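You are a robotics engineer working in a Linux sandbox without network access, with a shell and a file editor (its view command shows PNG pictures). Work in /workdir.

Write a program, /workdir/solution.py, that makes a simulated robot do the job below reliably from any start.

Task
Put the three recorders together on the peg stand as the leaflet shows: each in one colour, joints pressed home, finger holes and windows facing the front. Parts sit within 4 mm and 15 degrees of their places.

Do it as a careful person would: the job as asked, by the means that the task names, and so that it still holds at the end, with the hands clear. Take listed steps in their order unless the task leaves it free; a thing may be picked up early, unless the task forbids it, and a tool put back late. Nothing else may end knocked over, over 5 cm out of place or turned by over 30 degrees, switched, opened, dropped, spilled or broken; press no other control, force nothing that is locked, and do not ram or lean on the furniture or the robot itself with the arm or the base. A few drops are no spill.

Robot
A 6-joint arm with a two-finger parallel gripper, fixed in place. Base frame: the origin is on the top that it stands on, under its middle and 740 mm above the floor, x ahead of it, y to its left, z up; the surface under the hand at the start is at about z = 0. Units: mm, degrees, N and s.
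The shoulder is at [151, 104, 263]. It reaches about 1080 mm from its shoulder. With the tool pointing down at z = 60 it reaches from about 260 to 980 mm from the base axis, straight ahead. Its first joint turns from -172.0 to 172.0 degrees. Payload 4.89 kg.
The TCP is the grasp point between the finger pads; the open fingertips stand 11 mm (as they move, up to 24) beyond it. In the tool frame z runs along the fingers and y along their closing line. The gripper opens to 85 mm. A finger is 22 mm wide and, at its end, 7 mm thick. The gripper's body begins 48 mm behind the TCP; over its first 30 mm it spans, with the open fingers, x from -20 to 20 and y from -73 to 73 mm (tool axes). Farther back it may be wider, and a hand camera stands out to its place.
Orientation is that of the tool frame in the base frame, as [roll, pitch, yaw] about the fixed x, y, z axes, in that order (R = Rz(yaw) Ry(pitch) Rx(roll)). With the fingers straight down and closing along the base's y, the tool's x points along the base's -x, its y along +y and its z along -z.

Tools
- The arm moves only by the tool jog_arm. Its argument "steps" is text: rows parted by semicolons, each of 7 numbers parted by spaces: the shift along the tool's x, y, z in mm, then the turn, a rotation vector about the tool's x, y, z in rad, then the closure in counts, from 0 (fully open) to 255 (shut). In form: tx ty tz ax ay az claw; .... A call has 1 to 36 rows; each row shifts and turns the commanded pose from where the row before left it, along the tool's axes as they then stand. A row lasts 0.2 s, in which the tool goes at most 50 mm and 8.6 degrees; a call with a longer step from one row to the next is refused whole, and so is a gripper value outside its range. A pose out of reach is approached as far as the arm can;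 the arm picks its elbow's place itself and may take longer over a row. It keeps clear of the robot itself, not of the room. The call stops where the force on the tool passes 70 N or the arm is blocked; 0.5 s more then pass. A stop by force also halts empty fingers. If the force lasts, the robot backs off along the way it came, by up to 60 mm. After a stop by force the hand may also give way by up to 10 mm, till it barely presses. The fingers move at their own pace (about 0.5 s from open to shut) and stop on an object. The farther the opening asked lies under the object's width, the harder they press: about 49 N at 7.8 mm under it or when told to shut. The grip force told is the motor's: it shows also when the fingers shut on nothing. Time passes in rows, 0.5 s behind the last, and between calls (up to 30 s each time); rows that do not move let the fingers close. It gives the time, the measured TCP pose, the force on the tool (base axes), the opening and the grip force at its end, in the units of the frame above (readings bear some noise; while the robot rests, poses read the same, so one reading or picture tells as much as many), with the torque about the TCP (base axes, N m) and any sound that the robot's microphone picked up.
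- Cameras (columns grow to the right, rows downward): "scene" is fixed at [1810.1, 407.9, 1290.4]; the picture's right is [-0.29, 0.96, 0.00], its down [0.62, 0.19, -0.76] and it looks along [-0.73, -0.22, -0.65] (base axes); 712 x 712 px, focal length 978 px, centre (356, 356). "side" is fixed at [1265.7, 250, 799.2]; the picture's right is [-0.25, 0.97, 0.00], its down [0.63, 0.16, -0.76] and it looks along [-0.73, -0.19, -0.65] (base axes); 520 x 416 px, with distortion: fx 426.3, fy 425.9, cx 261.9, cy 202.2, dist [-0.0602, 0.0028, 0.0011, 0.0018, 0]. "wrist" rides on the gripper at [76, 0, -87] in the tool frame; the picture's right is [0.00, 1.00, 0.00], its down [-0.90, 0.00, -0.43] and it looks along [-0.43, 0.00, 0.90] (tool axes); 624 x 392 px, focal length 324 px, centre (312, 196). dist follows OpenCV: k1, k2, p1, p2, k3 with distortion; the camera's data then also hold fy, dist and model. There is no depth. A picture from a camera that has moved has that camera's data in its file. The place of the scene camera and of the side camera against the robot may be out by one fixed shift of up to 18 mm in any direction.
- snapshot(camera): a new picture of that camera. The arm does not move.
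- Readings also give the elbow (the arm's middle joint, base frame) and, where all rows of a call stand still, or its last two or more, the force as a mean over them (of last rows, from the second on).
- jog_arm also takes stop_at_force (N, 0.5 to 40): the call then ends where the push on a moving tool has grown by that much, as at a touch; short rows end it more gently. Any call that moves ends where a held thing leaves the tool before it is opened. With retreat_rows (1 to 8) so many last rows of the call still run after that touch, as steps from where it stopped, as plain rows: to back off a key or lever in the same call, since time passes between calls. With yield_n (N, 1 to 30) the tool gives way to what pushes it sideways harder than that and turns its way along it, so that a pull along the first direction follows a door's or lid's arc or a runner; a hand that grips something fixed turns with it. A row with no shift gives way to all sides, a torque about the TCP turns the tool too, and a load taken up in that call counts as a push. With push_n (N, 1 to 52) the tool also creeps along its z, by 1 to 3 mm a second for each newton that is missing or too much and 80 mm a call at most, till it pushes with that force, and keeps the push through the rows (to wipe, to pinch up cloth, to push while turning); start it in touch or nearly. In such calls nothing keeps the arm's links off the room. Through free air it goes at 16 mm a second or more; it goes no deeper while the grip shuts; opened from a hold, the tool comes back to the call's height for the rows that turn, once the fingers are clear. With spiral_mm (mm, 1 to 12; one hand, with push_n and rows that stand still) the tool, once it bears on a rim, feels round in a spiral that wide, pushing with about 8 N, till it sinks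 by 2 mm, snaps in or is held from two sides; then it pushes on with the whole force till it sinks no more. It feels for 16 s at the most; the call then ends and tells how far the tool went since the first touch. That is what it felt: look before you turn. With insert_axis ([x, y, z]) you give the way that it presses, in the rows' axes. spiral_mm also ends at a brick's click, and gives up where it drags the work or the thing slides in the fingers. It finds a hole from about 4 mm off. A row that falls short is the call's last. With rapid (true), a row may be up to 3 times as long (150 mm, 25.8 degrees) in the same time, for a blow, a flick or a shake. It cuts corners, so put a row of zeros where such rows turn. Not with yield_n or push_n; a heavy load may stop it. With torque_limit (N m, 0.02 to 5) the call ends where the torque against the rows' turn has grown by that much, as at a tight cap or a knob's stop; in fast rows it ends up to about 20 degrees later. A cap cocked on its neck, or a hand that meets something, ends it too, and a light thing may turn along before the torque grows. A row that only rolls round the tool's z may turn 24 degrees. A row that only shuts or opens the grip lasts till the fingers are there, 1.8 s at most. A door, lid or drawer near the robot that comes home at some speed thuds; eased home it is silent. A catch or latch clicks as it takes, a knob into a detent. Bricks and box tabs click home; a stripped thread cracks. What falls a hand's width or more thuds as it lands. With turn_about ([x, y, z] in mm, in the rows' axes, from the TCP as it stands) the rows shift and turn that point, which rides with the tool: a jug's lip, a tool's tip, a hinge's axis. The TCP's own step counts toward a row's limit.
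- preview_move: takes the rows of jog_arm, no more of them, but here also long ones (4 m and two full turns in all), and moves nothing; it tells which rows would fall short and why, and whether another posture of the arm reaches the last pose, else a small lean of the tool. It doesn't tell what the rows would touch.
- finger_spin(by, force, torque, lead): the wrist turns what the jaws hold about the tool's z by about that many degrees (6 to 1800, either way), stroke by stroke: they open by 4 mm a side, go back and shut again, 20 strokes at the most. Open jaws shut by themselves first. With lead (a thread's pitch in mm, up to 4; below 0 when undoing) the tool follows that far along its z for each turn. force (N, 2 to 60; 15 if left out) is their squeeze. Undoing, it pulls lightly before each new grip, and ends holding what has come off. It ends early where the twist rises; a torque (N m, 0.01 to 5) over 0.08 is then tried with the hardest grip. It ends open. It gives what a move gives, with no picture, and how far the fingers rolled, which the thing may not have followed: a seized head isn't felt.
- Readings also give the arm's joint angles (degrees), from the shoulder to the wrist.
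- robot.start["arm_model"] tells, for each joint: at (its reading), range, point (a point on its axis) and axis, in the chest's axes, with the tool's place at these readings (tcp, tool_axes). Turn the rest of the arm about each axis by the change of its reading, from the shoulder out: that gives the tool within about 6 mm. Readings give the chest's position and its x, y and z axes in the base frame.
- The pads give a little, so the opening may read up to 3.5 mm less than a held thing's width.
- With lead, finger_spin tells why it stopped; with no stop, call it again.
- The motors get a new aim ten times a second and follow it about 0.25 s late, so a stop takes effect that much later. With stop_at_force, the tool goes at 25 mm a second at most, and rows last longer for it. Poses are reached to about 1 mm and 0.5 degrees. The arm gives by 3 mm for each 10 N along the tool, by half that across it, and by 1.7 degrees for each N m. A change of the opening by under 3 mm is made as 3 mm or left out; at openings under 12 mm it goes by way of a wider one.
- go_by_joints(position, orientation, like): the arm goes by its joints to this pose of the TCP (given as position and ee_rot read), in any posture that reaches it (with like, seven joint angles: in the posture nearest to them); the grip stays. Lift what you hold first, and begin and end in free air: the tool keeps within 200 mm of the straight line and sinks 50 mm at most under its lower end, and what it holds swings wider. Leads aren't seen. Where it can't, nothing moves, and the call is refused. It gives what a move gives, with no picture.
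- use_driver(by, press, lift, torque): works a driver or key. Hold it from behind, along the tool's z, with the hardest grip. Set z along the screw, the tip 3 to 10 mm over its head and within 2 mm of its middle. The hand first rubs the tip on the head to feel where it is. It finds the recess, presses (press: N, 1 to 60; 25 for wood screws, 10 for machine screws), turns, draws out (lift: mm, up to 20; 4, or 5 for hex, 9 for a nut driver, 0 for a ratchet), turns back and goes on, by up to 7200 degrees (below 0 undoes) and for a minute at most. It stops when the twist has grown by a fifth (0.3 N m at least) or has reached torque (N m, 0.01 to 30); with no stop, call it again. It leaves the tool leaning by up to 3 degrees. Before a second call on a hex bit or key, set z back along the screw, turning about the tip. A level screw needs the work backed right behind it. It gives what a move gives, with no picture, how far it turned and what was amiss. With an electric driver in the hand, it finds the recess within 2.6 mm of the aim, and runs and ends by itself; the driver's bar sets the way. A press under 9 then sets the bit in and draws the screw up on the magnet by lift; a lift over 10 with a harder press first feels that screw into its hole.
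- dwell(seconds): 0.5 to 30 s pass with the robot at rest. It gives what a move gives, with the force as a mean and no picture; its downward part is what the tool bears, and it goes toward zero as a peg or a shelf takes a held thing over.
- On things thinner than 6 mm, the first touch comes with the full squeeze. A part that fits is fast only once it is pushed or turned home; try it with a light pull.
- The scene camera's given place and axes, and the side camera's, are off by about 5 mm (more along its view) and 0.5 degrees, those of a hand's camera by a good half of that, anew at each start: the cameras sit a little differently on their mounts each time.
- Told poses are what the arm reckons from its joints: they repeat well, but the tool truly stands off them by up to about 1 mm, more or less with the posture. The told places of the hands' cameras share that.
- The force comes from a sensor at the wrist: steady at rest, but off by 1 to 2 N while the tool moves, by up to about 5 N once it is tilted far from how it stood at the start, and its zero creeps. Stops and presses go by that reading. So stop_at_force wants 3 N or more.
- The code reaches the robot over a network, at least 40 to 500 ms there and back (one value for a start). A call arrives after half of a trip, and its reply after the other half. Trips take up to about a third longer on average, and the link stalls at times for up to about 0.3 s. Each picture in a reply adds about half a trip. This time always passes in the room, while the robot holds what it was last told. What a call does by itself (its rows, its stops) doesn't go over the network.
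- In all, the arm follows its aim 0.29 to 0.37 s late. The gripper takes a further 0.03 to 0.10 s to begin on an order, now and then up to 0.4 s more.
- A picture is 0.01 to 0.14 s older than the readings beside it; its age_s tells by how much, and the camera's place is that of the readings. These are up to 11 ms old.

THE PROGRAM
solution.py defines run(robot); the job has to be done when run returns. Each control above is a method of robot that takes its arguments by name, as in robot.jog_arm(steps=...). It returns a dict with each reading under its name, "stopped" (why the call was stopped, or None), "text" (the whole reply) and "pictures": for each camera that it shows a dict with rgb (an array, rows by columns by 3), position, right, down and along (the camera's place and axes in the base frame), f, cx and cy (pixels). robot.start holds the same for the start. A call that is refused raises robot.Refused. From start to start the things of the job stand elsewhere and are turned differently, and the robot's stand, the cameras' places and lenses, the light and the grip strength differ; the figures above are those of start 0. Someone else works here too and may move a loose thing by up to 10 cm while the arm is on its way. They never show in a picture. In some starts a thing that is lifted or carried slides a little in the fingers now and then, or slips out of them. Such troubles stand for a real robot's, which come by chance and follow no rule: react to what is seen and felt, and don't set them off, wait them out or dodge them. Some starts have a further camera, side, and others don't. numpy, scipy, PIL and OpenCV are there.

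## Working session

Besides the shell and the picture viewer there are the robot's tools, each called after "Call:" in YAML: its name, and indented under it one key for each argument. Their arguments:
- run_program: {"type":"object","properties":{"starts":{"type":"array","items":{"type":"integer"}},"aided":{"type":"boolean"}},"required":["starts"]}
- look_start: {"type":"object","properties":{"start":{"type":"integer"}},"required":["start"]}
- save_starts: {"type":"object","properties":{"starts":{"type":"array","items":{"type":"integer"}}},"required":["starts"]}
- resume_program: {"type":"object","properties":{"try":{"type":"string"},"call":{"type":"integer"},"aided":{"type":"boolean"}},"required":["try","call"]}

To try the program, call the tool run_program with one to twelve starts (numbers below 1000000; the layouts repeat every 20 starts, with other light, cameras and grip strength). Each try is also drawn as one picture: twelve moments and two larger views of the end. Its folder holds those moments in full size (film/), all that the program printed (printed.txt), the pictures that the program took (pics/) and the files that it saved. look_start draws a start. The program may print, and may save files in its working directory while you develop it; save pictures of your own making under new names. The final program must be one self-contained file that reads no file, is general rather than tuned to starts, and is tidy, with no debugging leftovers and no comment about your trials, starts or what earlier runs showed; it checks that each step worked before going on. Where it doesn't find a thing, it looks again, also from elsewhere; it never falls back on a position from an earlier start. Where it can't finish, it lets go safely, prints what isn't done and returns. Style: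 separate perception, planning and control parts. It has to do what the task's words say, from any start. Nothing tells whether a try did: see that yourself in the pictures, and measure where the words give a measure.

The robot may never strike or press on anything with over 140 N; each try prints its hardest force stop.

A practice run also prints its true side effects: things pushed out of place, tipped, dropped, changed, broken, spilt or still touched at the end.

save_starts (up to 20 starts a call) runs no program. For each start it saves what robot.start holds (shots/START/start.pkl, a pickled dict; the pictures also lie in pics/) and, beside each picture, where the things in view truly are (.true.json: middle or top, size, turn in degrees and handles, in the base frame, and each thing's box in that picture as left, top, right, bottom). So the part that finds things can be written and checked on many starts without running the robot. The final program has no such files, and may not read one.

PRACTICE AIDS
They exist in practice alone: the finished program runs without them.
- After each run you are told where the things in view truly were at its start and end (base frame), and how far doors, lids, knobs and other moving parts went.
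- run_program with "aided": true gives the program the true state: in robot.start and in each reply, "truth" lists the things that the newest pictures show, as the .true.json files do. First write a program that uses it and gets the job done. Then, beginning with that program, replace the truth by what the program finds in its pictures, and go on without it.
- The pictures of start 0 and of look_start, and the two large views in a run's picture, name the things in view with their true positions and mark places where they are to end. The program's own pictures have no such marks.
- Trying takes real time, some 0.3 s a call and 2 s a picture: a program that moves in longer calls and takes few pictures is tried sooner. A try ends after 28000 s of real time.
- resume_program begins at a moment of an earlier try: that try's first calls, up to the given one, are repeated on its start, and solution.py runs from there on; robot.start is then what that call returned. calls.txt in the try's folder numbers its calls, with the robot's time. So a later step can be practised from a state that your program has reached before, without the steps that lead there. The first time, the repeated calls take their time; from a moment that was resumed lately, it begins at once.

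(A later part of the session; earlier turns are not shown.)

View /workdir/dev/z.png

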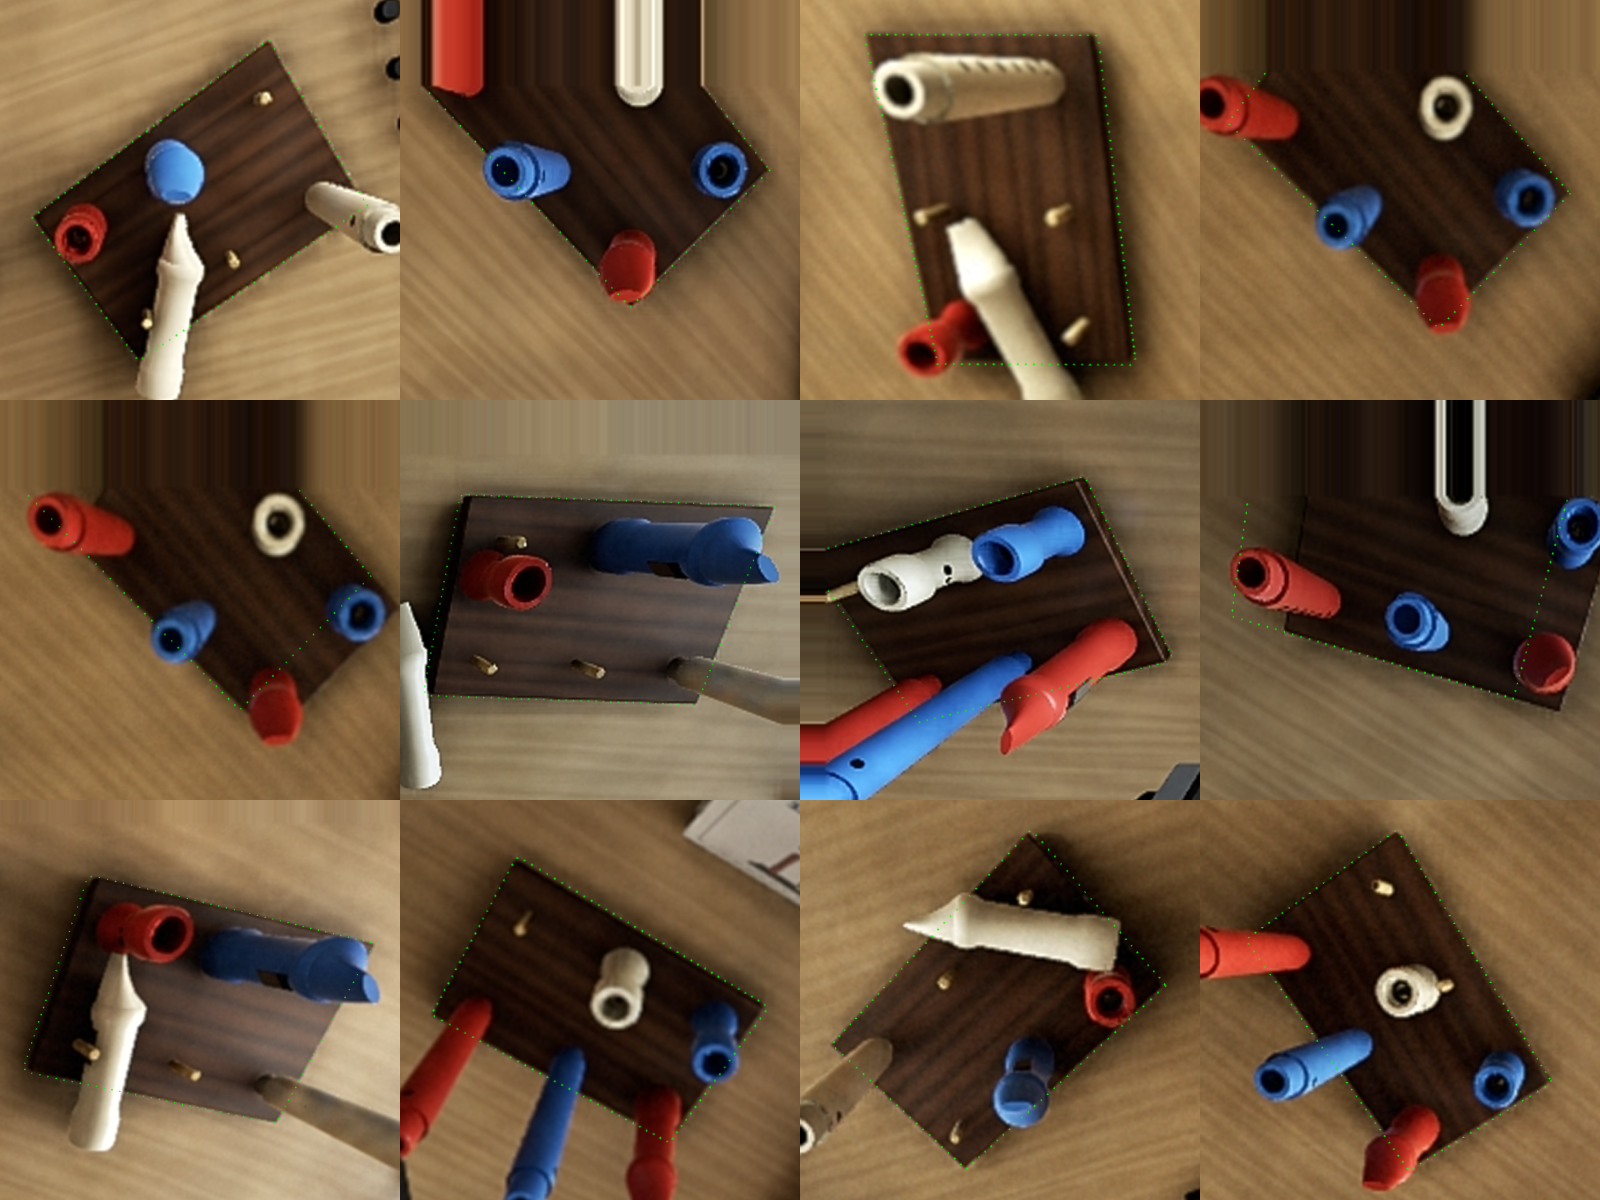

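```bash
cd /workdir; ls dev dev/src runs | head -80; wc -l dev/src/*
```

```text
dev:
a.py
acc.pkl
base.py
build.sh
cal0.py
h.py
m.py
mont.py
res.pkl
sc0.png
sc1.png
sc2.png
sc3.png
sc4.png
src
survey_collect.py
t.py
u.py
x_sweep.py
z.png

dev/src:
10_geometry.py
20_models.py
30_view.py
32_stand.py
34_fit.py
36_detect.py
38_scene.py
40_kinematics.py

runs:
002_start5
003_start0
004_start0
005_start0
006_start1
006_start10
006_start11
006_start2
006_start3
006_start4
006_start5
006_start7
006_start8
006_start9
007_start0
008_start0
009_start13
009_start19
009_start6
009_start7
  112 dev/src/10_geometry.py
  129 dev/src/20_models.py
   98 dev/src/30_view.py
  119 dev/src/32_stand.py
  160 dev/src/34_fit.py
  156 dev/src/36_detect.py
  155 dev/src/38_scene.py
   84 dev/src/40_kinematics.py
 1013 total
```

```bash
cd /workdir; cat dev/src/0*.py dev/src/10_geometry.py dev/src/20_models.py dev/src/30_view.py 2>/dev/null
```

```text
"""Assemble three recorders on their peg stand: feet first, then middles, then heads.

Parts of this file: geometry and models, perception, planning, control, and the job itself.
Lengths are in mm, angles in degrees, forces in N. A pose is a 4 x 4 matrix in the base frame.
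"""
import itertools
import math
from dataclasses import dataclass

import cv2
import numpy as np
from scipy import ndimage
from scipy.optimize import least_squares
from scipy.spatial.distance import cdist
from scipy.spatial.transform import Rotation

# ======================================================================================
# Geometry
# ======================================================================================

UP = np.array([0.0, 0.0, 1.0])


def unit(v):
    v = np.asarray(v, float)
    return v / np.maximum(np.linalg.norm(v, axis=-1, keepdims=True), 1e-9)


def wrap(angle):
    return (angle + 180.0) % 360.0 - 180.0


def heading(v):
    return math.degrees(math.atan2(v[1], v[0]))


def level(azimuth):
    """The level unit vector with this heading."""
    return np.array([math.cos(math.radians(azimuth)), math.sin(math.radians(azimuth)), 0.0])


def angle_between(a, b):
    return math.degrees(math.acos(float(np.clip(unit(a) @ unit(b), -1.0, 1.0))))


def rotation(vector):
    """Rotation matrix of a rotation vector in degrees."""
    return cv2.Rodrigues(np.radians(np.asarray(vector, float)))[0]


def turn_between(a, b):
    """Rotation vector in degrees, in the axes of pose a, that leads to pose b."""
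    return Rotation.from_matrix(a[:3, :3].T @ b[:3, :3]).as_rotvec(degrees=True)


def make_pose(position=(0.0, 0.0, 0.0), axes=None):
    pose = np.eye(4)
    pose[:3, 3] = position
    if axes is not None:
        pose[:3, :3] = axes
    return pose


def axes_from(z, x_hint):
    z = unit(z)
    x = unit(x_hint - (x_hint @ z) * z)
    return np.column_stack([x, np.cross(z, x), z])


def invert(pose):
    return make_pose(-pose[:3, :3].T @ pose[:3, 3], pose[:3, :3].T)


def apply(pose, points):
    return np.asarray(points, float) @ pose[:3, :3].T + pose[:3, 3]


def shifted(pose, offset):
    return make_pose(pose[:3, 3] + offset, pose[:3, :3])


def spun(pose, angle):
    """The pose turned about its own z."""
    return pose @ make_pose(axes=rotation(angle * UP))


def blend(a, b, share):
    return make_pose(a[:3, 3] + share * (b[:3, 3] - a[:3, 3]),
                     a[:3, :3] @ rotation(share * turn_between(a, b)))


def separation(a, b):
    """Distance and angle between two poses."""
    return np.linalg.norm(a[:3, 3] - b[:3, 3]), np.linalg.norm(turn_between(a, b))


def line(a, b, step, turn=7.5):
    """Poses from a (left out) to b, at most step and turn apart."""
    distance, angle = separation(a, b)
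    count = max(1, math.ceil(distance / step), math.ceil(angle / turn))
    return [blend(a, b, (i + 1) / count) for i in range(count)]


def box_corners(low, high):
    return np.array(list(itertools.product(*zip(low, high))), float)


def hand_down(azimuth, lean=0.0):
    """Tool axes with the camera's side at this azimuth; lean tips the fingers away from it."""
    return axes_from(-UP, level(azimuth)) @ rotation([0.0, -lean, 0.0])


# ======================================================================================
# Models of the things and of the hand
# ======================================================================================

COLOURS = ("red", "ivory", "blue")

# The stand's frame lies on the table under its middle, with x toward the front.
STAND_SIZE = np.array([110.0, 290.0, 23.0])
PEG_PITCH, PEG_X, PEG_TOP, PEG_RADIUS = 95.0, -8.0, 98.0, 3.5
DOT_X, DOT_RADIUS = 24.0, 8.4
BOARD_SIZE = np.array([190.0, 125.0, 12.0])
BOARD_PINS = [(x, y) for x in (-70.0, 0.0, 70.0) for y in (-37.5, 37.5)]
PIN_TOP, PIN_RADIUS = 42.0, 3.0
PALM = 48.0      # how far the gripper's body lies behind the TCP
CEILING = 360.0  # nothing on the table is taller


@dataclass(eq=False)
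class Shape:
    """A recorder joint: z runs up its bore from the lower end, x points to its front."""

    name: str
    sections: np.ndarray  # rows: z, half depth (x), half width (y), offset to the front
    marks: list           # dark holes and windows: z, angle, half height, half width, is round
    bore: float           # radius of the opening in the top
    home: float           # height of the lower end over the table, once pressed home
    travel: float         # how far it overlaps what it is pushed onto
    grip: float           # height of the TCP on the joint, when it is held from above

    def __post_init__(self):
        self.sections = np.array([s if len(s) == 4 else (s[0], s[1], s[1], 0.0)
                                  for s in self.sections], float)
        self.length = self.sections[-1, 0]
        self.radius = self.sections[:, 2].max()
        around = np.linspace(0.0, 2 * np.pi, 28, endpoint=False)
        z, depth, width, offset = (column[:, None] for column in self.sections.T)
        self.rings = np.stack([offset + depth * np.cos(around), width * np.sin(around),
                               z + 0.0 * around], -1)

    def radius_at(self, z):
        return np.interp(z, self.sections[:, 0], self.sections[:, 2])

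    def spine(self, spacing, inset=0.0):
        z = np.linspace(inset, self.length - inset, math.ceil(self.length / spacing) + 1)
        return np.outer(z, UP)

    def balls(self, pose):
        """Rows of x, y, z and radius that together fill the joint at this pose."""
        spine = self.spine(7.0, inset=6.0)
        return np.column_stack([apply(pose, spine), self.radius_at(spine[:, 2])])


FOOT = Shape("foot",
             [(0, 15.1), (3, 15.1), (8, 13.3), (15, 11.0), (35, 11.2), (41, 13.9), (57, 14.0),
              (62, 13.0)],
             [(27.0, 14.5, 3.1, 3.1, True), (27.0, -18.5, 2.2, 2.2, True)],
             bore=8.8, home=23.0, travel=75.0, grip=54.0)
MIDDLE = Shape("middle",
               [(0, 7.8), (14.9, 8.2), (15, 10.8), (150, 12.0), (150.1, 9.8), (168, 9.5)],
               [(z, 0.0, 3.0, 3.0, True) for z in (49.5, 68.6, 88.5, 108.5, 127.6)]
               + [(31.0, 15.0, 2.1, 2.1, True), (31.0, -15.0, 1.7, 1.7, True),
                  (139.5, 180.0, 2.7, 2.7, True)],
               bore=5.8, home=70.0, travel=28.0, grip=122.0)
HEAD = Shape("head",
             [(0, 14.2), (4, 15.6), (19, 15.6), (27, 13.1), (84, 12.5), (90, 15.3), (96, 15.2),
              (99, 13.4, 13.6, 0.2), (110, 7.8, 11.7, 4.5), (120, 4.6, 9.7, 6.0),
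              (128, 2.7, 8.0, 6.5)],
             [(78.4, 0.0, 3.6, 5.0, False)],
             bore=0.0, home=220.0, travel=18.0, grip=82.0)
SHAPES = (FOOT, MIDDLE, HEAD)


@dataclass(eq=False)
class Part:
    shape: Shape
    colour: str
    pose: np.ndarray = None       # None while it is not known where the joint is
    last_seen: np.ndarray = None
    evidence: np.ndarray = 0.0    # for the heading of its front, summed over pictures
    front_known: bool = False
    mounted: bool = False

    def __str__(self):
        return f"{self.colour} {self.shape.name} joint"

    @property
    def middle(self):
        return apply(self.pose, 0.5 * self.shape.length * UP)

    @property
    def upright(self):
        return self.pose[2, 2] > 0.9

    def lose(self):
        if self.pose is not None:
            self.last_seen = self.middle
        self.pose, self.evidence, self.front_known, self.mounted = None, 0.0, False, False


def slab(size):
    """The lower and the upper rim of a flat box that lies on the table."""
    rim = np.array([(1, 1), (1, -1), (-1, -1), (-1, 1)]) * size[:2] / 2
    return np.array([[(x, y, z) for x, y in rim] for z in (0.0, size[2])])


def finger_tip(gap):
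    """How far the fingertips stand beyond the TCP at this opening."""
    return math.sqrt(57.15 ** 2 - (gap / 2 - 5.4) ** 2) - 32.7


def hand_boxes(gap):
    """Boxes (low and high corner, tool axes) round the hand; the first four are the fingers."""
    g, tip = gap / 2, finger_tip(gap)
    paired = [(11.0, g, g + 7.5, tip - 6, tip),
              (12.5, g, g + 12.5, tip - 42, tip - 6),
              (15.0, g - 2, g + 24, tip - 50, tip - 37),
              (15.0, g - 2, min(g + 37, 74), tip - 62, tip - 42),
              (20.0, 0.0, min(g + 48, 74), -66.0, -PALM),
              (20.0, 0.0, 72.0, -108.0, -62.0)]
    boxes = []
    for half, inner, outer, back, front in paired:
        boxes.append([(-half, inner, back), (half, outer, front)])
        boxes.append([(-half, -outer, back), (half, -inner, front)])
    boxes += [[(-38, -16, -215), (38, 16, -95)], [(-16, -38, -215), (16, 38, -95)],
              [(-29, -29, -215), (29, 29, -95)], [(-50, -19, -124), (-25, 19, -82)],
              [(30, -12, -132), (75, 12, -102)], [(66, -22, -118), (99, 22, -85)]]
    return np.array(boxes, float)


# ======================================================================================
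# Perception
# ======================================================================================


def ramp(value, zero, one):
    return np.clip((value - zero) / (one - zero), 0.0, 1.0)


def sample(image, pixels, outside=0.0):
    """Bilinear samples of an image at an array of (column, row) places."""
    flat = np.asarray(pixels, np.float32).reshape(-1, 2)
    padded = np.zeros((-(-max(len(flat), 1) // 256) * 256, 2), np.float32)
    padded[:len(flat)] = flat
    values = cv2.remap(image, padded.reshape(-1, 256, 2), None, cv2.INTER_LINEAR,
                       borderMode=cv2.BORDER_CONSTANT, borderValue=(outside,) * 4)
    values = values.reshape((-1,) + image.shape[2:])[:len(flat)]
    return values.reshape(np.shape(pixels)[:-1] + image.shape[2:])


def fill_hull(mask, pixels, value=1):
    hull = cv2.convexHull(np.round(np.clip(pixels, -4000, 4000) * 8).astype(np.int32))
    cv2.fillConvexPoly(mask, hull, value, shift=3)


def chroma(rgb):
    """Log ratios red to green and green to blue, and the brightness."""
    logs = np.log(np.asarray(rgb, np.float32) + 4.0)
    return logs[..., 0] - logs[..., 1], logs[..., 1] - logs[..., 2], np.max(rgb, -1)


def colour_maps(rgb):
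    """For each colour, how well each pixel suits it (0 to 1). Ivory also lets pale wood pass."""
    a, b, light = chroma(cv2.GaussianBlur(rgb.astype(np.float32), (0, 0), 0.7))
    return {
        "red": ramp(a - 0.6 * np.abs(b), 0.33, 0.52) * ramp(light, 15, 35),
        "blue": ramp(-a - b, 0.38, 0.65) * ramp(-a, 0.1, 0.25) * ramp(-b, -0.05, 0.08)
        * ramp(light, 15, 35),
        "ivory": ramp(np.abs(a - 0.5 * b), 0.17, 0.1) * ramp(b, -0.12, -0.04) * ramp(b, 0.7, 0.55)
        * ramp(light, 40, 65),
        "brown": ramp(a - 0.6 * b, 0.02, 0.08) * ramp(a - 0.6 * b, 0.45, 0.33) * ramp(b, 0.0, 0.08)
        * ramp(light, 160, 125),
    }


class Mount:
    """How the wrist camera sits off its told place: a shift and a turn, in its own axes."""

    def __init__(self):
        self.error = np.zeros(6)
        self.correction = np.eye(4)

    def set_error(self, error):
        self.error = np.array(error)
        self.correction = make_pose(error[:3], rotation(error[3:]))


class View:
    """One picture of the wrist camera, with the pose and opening of the hand that took it."""

    def __init__(self, picture, mount, tool, gap):
        self.rgb = picture["rgb"]
        self.mount, self.tool, self.gap = mount, tool, gap
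        self.told = make_pose(picture["position"], np.column_stack(
            [picture["right"], picture["down"], picture["along"]]))
        self.focal = float(picture["f"])
        self.centre = np.array([picture["cx"], picture["cy"]]) - 0.5
        self.open = np.zeros(self.rgb.shape[:2], np.uint8)
        self.open[2:-2, 2:-2] = 1
        for low, high in hand_boxes(gap)[:8]:
            grow = np.array([3.0, 2.5, 3.0])
            fill_hull(self.open, self.project(apply(tool, box_corners(low - grow, high + grow))), 0)
        self.tint = colour_maps(self.rgb)

    @property
    def pose(self):
        return self.told @ self.mount.correction

    @property
    def position(self):
        return self.pose[:3, 3]

    def project(self, points):
        pose = self.pose
        local = (np.asarray(points) - pose[:3, 3]) @ pose[:3, :3]
        return self.centre + self.focal * local[..., :2] / np.maximum(local[..., 2:], 5.0)

    def on_level(self, pixels, height):
        """Where the rays through these pixels meet a level plane."""
        pose = self.pose
        rays = ((np.asarray(pixels) - self.centre) / self.focal) @ pose[:3, :2].T + pose[:3, 2]
        return pose[:3, 3] + rays * (height - pose[2, 3]) / np.minimum(rays[..., 2:], -0.05)

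    def shows(self, points):
        """Which of the points are in the picture and not behind the fingers."""
        return sample(self.open, self.project(points)) > 0
```

```bash
cd /workdir; cat dev/src/32_stand.py dev/src/34_fit.py
```

```text
# ---- The stand, by its three coloured dots ----


def dot_place(colour):
    return np.array([DOT_X, PEG_PITCH * (COLOURS.index(colour) - 1), STAND_SIZE[2]])


def stand_pose(values):
    return make_pose([values[0], values[1], 0.0], rotation(values[2] * UP))


def measure_dot(view, guess):
    """Colour and centre (pixels) of a round dot on a dark ground near this point, or None."""
    x, y = np.meshgrid(*[np.arange(-13.0, 13.1, 0.5)] * 2)
    offsets, radius = np.stack([x, y, 0.0 * x], -1), np.hypot(x, y)
    core, ring = radius < DOT_RADIUS - 2.5, (radius > DOT_RADIUS + 2.5) & (radius < 13.0)
    centre = guess
    for _ in range(3):
        if not view.shows(centre + offsets[ring]).all():
            return None
        patch = sample(view.rgb, view.project(centre + offsets)).astype(float)
        paint, ground = np.median(patch[core], 0), np.median(patch[ring], 0)
        if paint.max() < ground.max() + 30.0:
            return None
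        share = ramp((patch - ground) @ (paint - ground) / np.sum((paint - ground) ** 2), 0.3, 0.7)
        share *= radius < 13.0
        centre = centre + np.tensordot(share, offsets, 2) / share.sum()
    size = math.sqrt(share.sum() * 0.25 / math.pi)
    if abs(size - DOT_RADIUS) > 1.0 or np.abs(share - (radius < size)).sum() > 0.14 * share.sum():
        return None
    a, b, _ = chroma(paint)
    if chroma(ground)[0] > 0.2:
        return None
    return "red" if a > 0.35 else "blue" if a + b < -0.3 else "ivory", view.project(centre)


def find_dots(view):
    """All dots of the stand's kind that the picture shows: (colour, pixel) pairs."""
    light, dots = view.rgb.max(2), []
    for threshold in (70, 100, 135, 175):
        _, _, stats, centres = cv2.connectedComponentsWithStats((light > threshold) * view.open)
        places = view.on_level(centres[1:], STAND_SIZE[2])
        rays = places - view.position
        expected = (math.pi * (DOT_RADIUS * view.focal) ** 2 * np.abs(rays[:, 2])
                    / np.abs(rays @ view.pose[:3, 2]) ** 3)
        for i in np.flatnonzero(np.abs(np.log(stats[1:, cv2.CC_STAT_AREA] / expected)) < 0.45):
            if expected[i] > 20 and all(np.hypot(*(centres[i + 1] - p)) > 4 for _, p in dots):
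                dot = measure_dot(view, places[i])
                if dot:
                    dots.append(dot)
    return dots


def dots_of(stand, view, dots, tolerance):
    """Those of the dots that lie where a stand with this pose has them."""
    return [(colour, pixel) for colour, pixel in dots if np.linalg.norm(
        view.on_level(pixel, STAND_SIZE[2]) - apply(stand, dot_place(colour))) < tolerance]


def stand_from_dots(view, dots):
    """The stand's pose if at least two of its dots are rightly spaced, else None."""
    best, most = None, 0
    for (first, p), (second, q) in itertools.permutations(dots, 2):
        span = dot_place(second)[1] - dot_place(first)[1]
        a, b = view.on_level(np.array([p, q]), STAND_SIZE[2])
        if span > 0 and abs(np.linalg.norm(b - a) / span - 1.0) < 0.04:
            axes = rotation((heading(b - a) - 90.0) * UP)
            stand = make_pose((a + b - axes @ (dot_place(first) + dot_place(second))) / 2, axes)
            count = len(dots_of(stand, view, dots, 6.0))
            if count > most:
                best, most = stand, count
    return best


class StandTracker:
    """Follows the stand, and calibrates the wrist camera from all the sightings of its dots."""

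    def __init__(self, mount):
        self.mount = mount
        self.stays = []  # for each place where the stand has stood: its values and sightings
        self.pose = None

    def update(self, view):
        """Take in a picture; tells how many of the stand's dots it shows."""
        dots = find_dots(view)
        seen = stand_from_dots(view, dots)
        settled = sum(len(sightings) for _, sightings in self.stays) >= 5
        tolerance = 2.5 if settled else 16.0
        if seen is not None:
            dots = dots_of(seen, view, dots, 6.0)
            if self.pose is None or len(dots_of(self.pose, view, dots, tolerance)) < len(dots):
                self.stays.append((np.array([*seen[:2, 3], heading(seen[:3, 0])]), []))
        else:
            dots = [] if self.pose is None else dots_of(self.pose, view, dots, tolerance)
        if dots:
            self.stays[-1][1].append((view.told, np.array([dot_place(c) for c, _ in dots]),
                                      np.array([(p - view.centre) / view.focal for _, p in dots])))
            self._adjust()
        return len(dots)

    def _adjust(self):
        def misfit(values):
            correction = make_pose(values[:3], rotation(values[3:6]))
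            errors = [values[:7] / [3.0, 3.0, 3.0, 0.4, 0.4, 0.4, 0.6]]
            for (_, sightings), place in zip(self.stays, values[7:].reshape(-1, 3)):
                stand = shifted(stand_pose(place), values[6] * UP)
                for told, points, rays in sightings:
                    local = apply(invert(told @ correction) @ stand, points)
                    errors.append((local[:, :2] - rays * local[:, 2:]).ravel() / 0.35)
            return np.concatenate(errors)

        first = np.concatenate([self.mount.error, [0.0]] + [values for values, _ in self.stays])
        best = least_squares(misfit, first, loss="soft_l1", f_scale=2.0, max_nfev=12).x
        self.mount.set_error(best[:6])
        for (values, _), place in zip(self.stays, best[7:].reshape(-1, 3)):
            values[:] = place
        self.pose = stand_pose(self.stays[-1][0])


# ---- Poses of things, by fitting their outlines ----

# How far a fit may leave its first guess: shifts and turns along the axes of a given frame.
STANDING = np.array([20.0, 20.0, 0.4, 0.3, 0.3, 40.0])
LYING = np.array([2.0, 20.0, 20.0, 15.0, 3.0, 40.0])
GRIPPED = np.array([4.0, 0.6, 8.0, 1.0, 6.0, 15.0])
SEATED = np.array([3.0, 3.0, 6.0, 1.0, 1.0, 10.0])


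def outline(rings, pose, view, count):
    """Points of a model on its outline in a picture, and the outline's outward normals."""
    flat = view.project(apply(pose, rings)).astype(np.float32)
    starts, ends, hulls = [], [], []
    for i in range(len(rings) - 1):
        corners = cv2.convexHull(flat[i:i + 2].reshape(-1, 2), returnPoints=False).ravel()
        starts.append(corners + i * rings.shape[1])
        ends.append(np.concatenate([starts[-1][1:], starts[-1][:1]]))
        hulls.append(len(corners))
    starts, ends = np.concatenate(starts), np.concatenate(ends)
    flat, points = flat.reshape(-1, 2), rings.reshape(-1, 3)
    sides = flat[ends] - flat[starts]
    lengths = np.maximum(np.hypot(*sides.T), 1e-6)
    normals = sides[:, ::-1] * np.float32([1, -1]) / lengths[:, None]
    run = np.cumsum(lengths)
    marks = np.arange(0.0, run[-1] - 1e-3, max(1.5, 2 * np.ptp(flat, axis=0).sum() / count))
    side = np.searchsorted(run, marks)
    back = ((run[side] - marks) / lengths[side])[:, None]
    places = points[ends[side]] * (1 - back) + points[starts[side]] * back
    pixels = view.project(apply(pose, places)).astype(np.float32)
    beyond = pixels @ normals.T - np.sum(normals * flat[starts], 1)
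    outer = np.maximum.reduceat(beyond, np.cumsum([0] + hulls[:-1]), axis=1).min(1) > -0.03
    keep = outer & (sample(view.open, pixels) > 0)
    return places[keep], normals[side][keep].astype(float)


def find_edges(view, colour, pixels, normals, reach):
    """For each outline point: the way along its normal to the likeliest edge, and its weight."""
    steps = np.arange(-reach - 2.0, reach + 2.1, 0.5)
    places = pixels[:, None] + steps[:, None] * normals[:, None]
    shade = 20.0 * np.sqrt(sample(view.rgb, places).astype(np.float32) + 8.0)
    suits = sample(view.tint[colour], places)
    clear = ndimage.minimum_filter1d(sample(view.open, places), 7, axis=1)
    change = np.linalg.norm(ndimage.gaussian_filter1d(shade, 1.2, axis=1, order=1), axis=2)
    peak = change >= ndimage.maximum_filter1d(change, 7, axis=1)
    doubt = 0.3 if colour == "ivory" else 0.8
    weight = (peak * clear * change ** 2 / (change ** 2 + 12.0))[:, 4:-4]
    weight = weight * suits[:, :-8] * (1.0 - doubt * suits[:, 8:])
    best = np.argmax(weight * np.exp(-0.8 * (steps[4:-4] / reach) ** 2), 1)
    rows = np.arange(len(pixels))
    before, at, after = (change[rows, best + k] for k in (3, 4, 5))
    fine = 0.25 * (after - before) / np.maximum(2 * at - before - after, 1e-3)
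    return steps[best + 4] + np.clip(fine, -0.25, 0.25), weight[rows, best]


def hidden(points, eye, balls):
    """Which points lie behind one of the balls (rows of x, y, z, radius), seen from the eye."""
    if balls is None or not len(balls):
        return np.zeros(len(points), bool)
    rays, centres = points - eye, balls[:, :3] - eye
    along = unit(rays) @ centres.T
    covered = np.sum(centres ** 2, 1) - along ** 2 < (balls[:, 3] + 1.5) ** 2
    return np.any(covered & (along > 0) & (along < np.linalg.norm(rays, axis=1)[:, None]), 1)


def fit_outline(rings, colour, guess, views, freedom, frame=None, reaches=(8, 4, 2.5, 1.5),
                others=None):
    """The pose near the guess whose outline suits the pictures best, and a score from 0 to 1."""
    if frame is None:
        frame = make_pose(apply(guess, rings.reshape(-1, 3).mean(0) * UP), guess[:3, :3])
    model, values, pose, score = invert(frame) @ guess, np.zeros(6), guess, 0.0
    for reach in reaches:
        slopes, gaps, weights = [], [], []
        for view in views:
            camera = view.pose
            depth = (apply(pose, rings[:, 0]) - camera[:3, 3]) @ camera[:3, 2]
            if depth.min() < 30.0:
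                continue
            points, normals = outline(rings, pose, view, 150)
            points = apply(pose, points)
            shown = ~hidden(points, camera[:3, 3], others)
            points, normals = points[shown], normals[shown]
            if len(points) < 15:
                continue
            scale = view.focal / depth.mean()
            gap, weight = find_edges(view, colour, view.project(points), normals,
                                     max(2, round(reach * scale)))
            local = apply(invert(camera), points)
            pull = np.column_stack([normals, -np.sum(normals * local[:, :2], 1) / local[:, 2]])
            pull = (pull * view.focal / local[:, 2:]) @ camera[:3, :3].T @ frame[:3, :3]
            arm = apply(invert(frame), points) - values[:3]
            noise = math.hypot(0.6, 0.35 * scale)
            slopes.append(np.hstack([pull, np.radians(np.cross(arm, pull))]) / noise)
            gaps.append(gap / noise)
            weights.append(weight)
        if not slopes:
            return guess, 0.0
        slope, gap, weight = np.vstack(slopes), np.concatenate(gaps), np.concatenate(weights)
        step = np.zeros(6)
        for width in np.geomspace(1.5 * reach, max(1.0, reach / 4), 5):
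            trust = 0.3 * weight / (1.0 + ((gap - slope @ step) / width) ** 2) ** 2
            step = np.linalg.solve(slope.T @ (slope * trust[:, None]) + np.diag(freedom ** -2.0),
                                   slope.T @ (trust * gap) - values / freedom ** 2)
        values += step
        pose = frame @ make_pose(values[:3], rotation(values[3:])) @ model
        score = np.mean(ramp(weight, 0.1, 0.4) * ramp(np.abs(gap - slope @ step), 2.0, 1.0))
    return pose, float(score)


FRONT_ANGLES = np.arange(0.0, 360.0, 2.0)


def front_evidence(shape, pose, view, others=None):
    """For each turn about the bore: how dark the joint's marks then look, and how much shows."""
    heights = [mark[0] for mark in shape.marks]
    spare = max(mark[2] for mark in shape.marks) + 5.0
    z = np.arange(min(heights) - spare, max(heights) + spare, 1.0)
    normals = np.array([level(angle) for angle in FRONT_ANGLES])
    radius = shape.radius_at(z)
    surface = apply(pose, radius[:, None, None] * normals + z[:, None, None] * UP)
    rays = view.position - surface
    distance = np.linalg.norm(rays, axis=2)
    facing = np.sum(rays * (normals @ pose[:3, :3].T), 2) / distance
    square = facing / np.maximum(facing.max(1, keepdims=True), 0.05)
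    weight = (ramp(square, 0.3, 0.55) * ramp(facing, 0.15, 0.3) * facing
              * np.minimum(view.focal / distance, 2.0) ** 2 * view.shows(surface))
    weight[weight > 0] *= ~hidden(surface[weight > 0], view.position, others)
    if weight.sum() < 20.0:
        return np.zeros((2, len(FRONT_ANGLES)))
    pattern, near = np.zeros(weight.shape), np.zeros(weight.shape)
    for height, angle, tall, wide, is_round in shape.marks:
        along = np.abs(z - height)[:, None] + 0.0 * FRONT_ANGLES
        across = np.abs(np.radians(wrap(FRONT_ANGLES - angle))) * radius[:, None]
        beyond = (np.hypot(along, across) - wide if is_round
                  else np.maximum(along - tall, across - wide))
        pattern = np.maximum(pattern, ramp(beyond, 0.8, -0.8))
        near = np.maximum(near, beyond < 4.0)

    def slide(image, mask):
        spectrum = np.fft.rfft(image, axis=1) * np.conj(np.fft.rfft(mask, axis=1))
        return np.fft.irfft(spectrum.sum(0), len(FRONT_ANGLES))

    light = sample(view.rgb, view.project(surface)).max(2).astype(float)
    dark = -np.log(light + 0.4 * np.median(light[weight > 0]) + 1.0)
    area, marked = slide(weight, near) + 1e-3, slide(weight, pattern)
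    return np.array([slide(weight * dark, pattern) - slide(weight * dark, near) * marked / area,
                     slide(weight, pattern ** 2) - marked ** 2 / area])


def read_front(evidence):
    """The turn that puts the marks on dark spots, or None where the evidence leaves it in doubt."""
    darkness, shown = evidence
    merit = darkness - 0.25 * shown
    best = int(np.argmax(merit))
    rival = merit[np.abs(wrap(FRONT_ANGLES - FRONT_ANGLES[best])) > 16.0].max()
    if merit[best] < 1.5 or darkness[best] < 0.4 * shown[best] or rival > 0.6 * merit[best]:
        return None
    before, at, after = merit[best - 1], merit[best], merit[(best + 1) % len(merit)]
    return wrap(FRONT_ANGLES[best] + (after - before) / max(2 * at - before - after, 1e-9))
```

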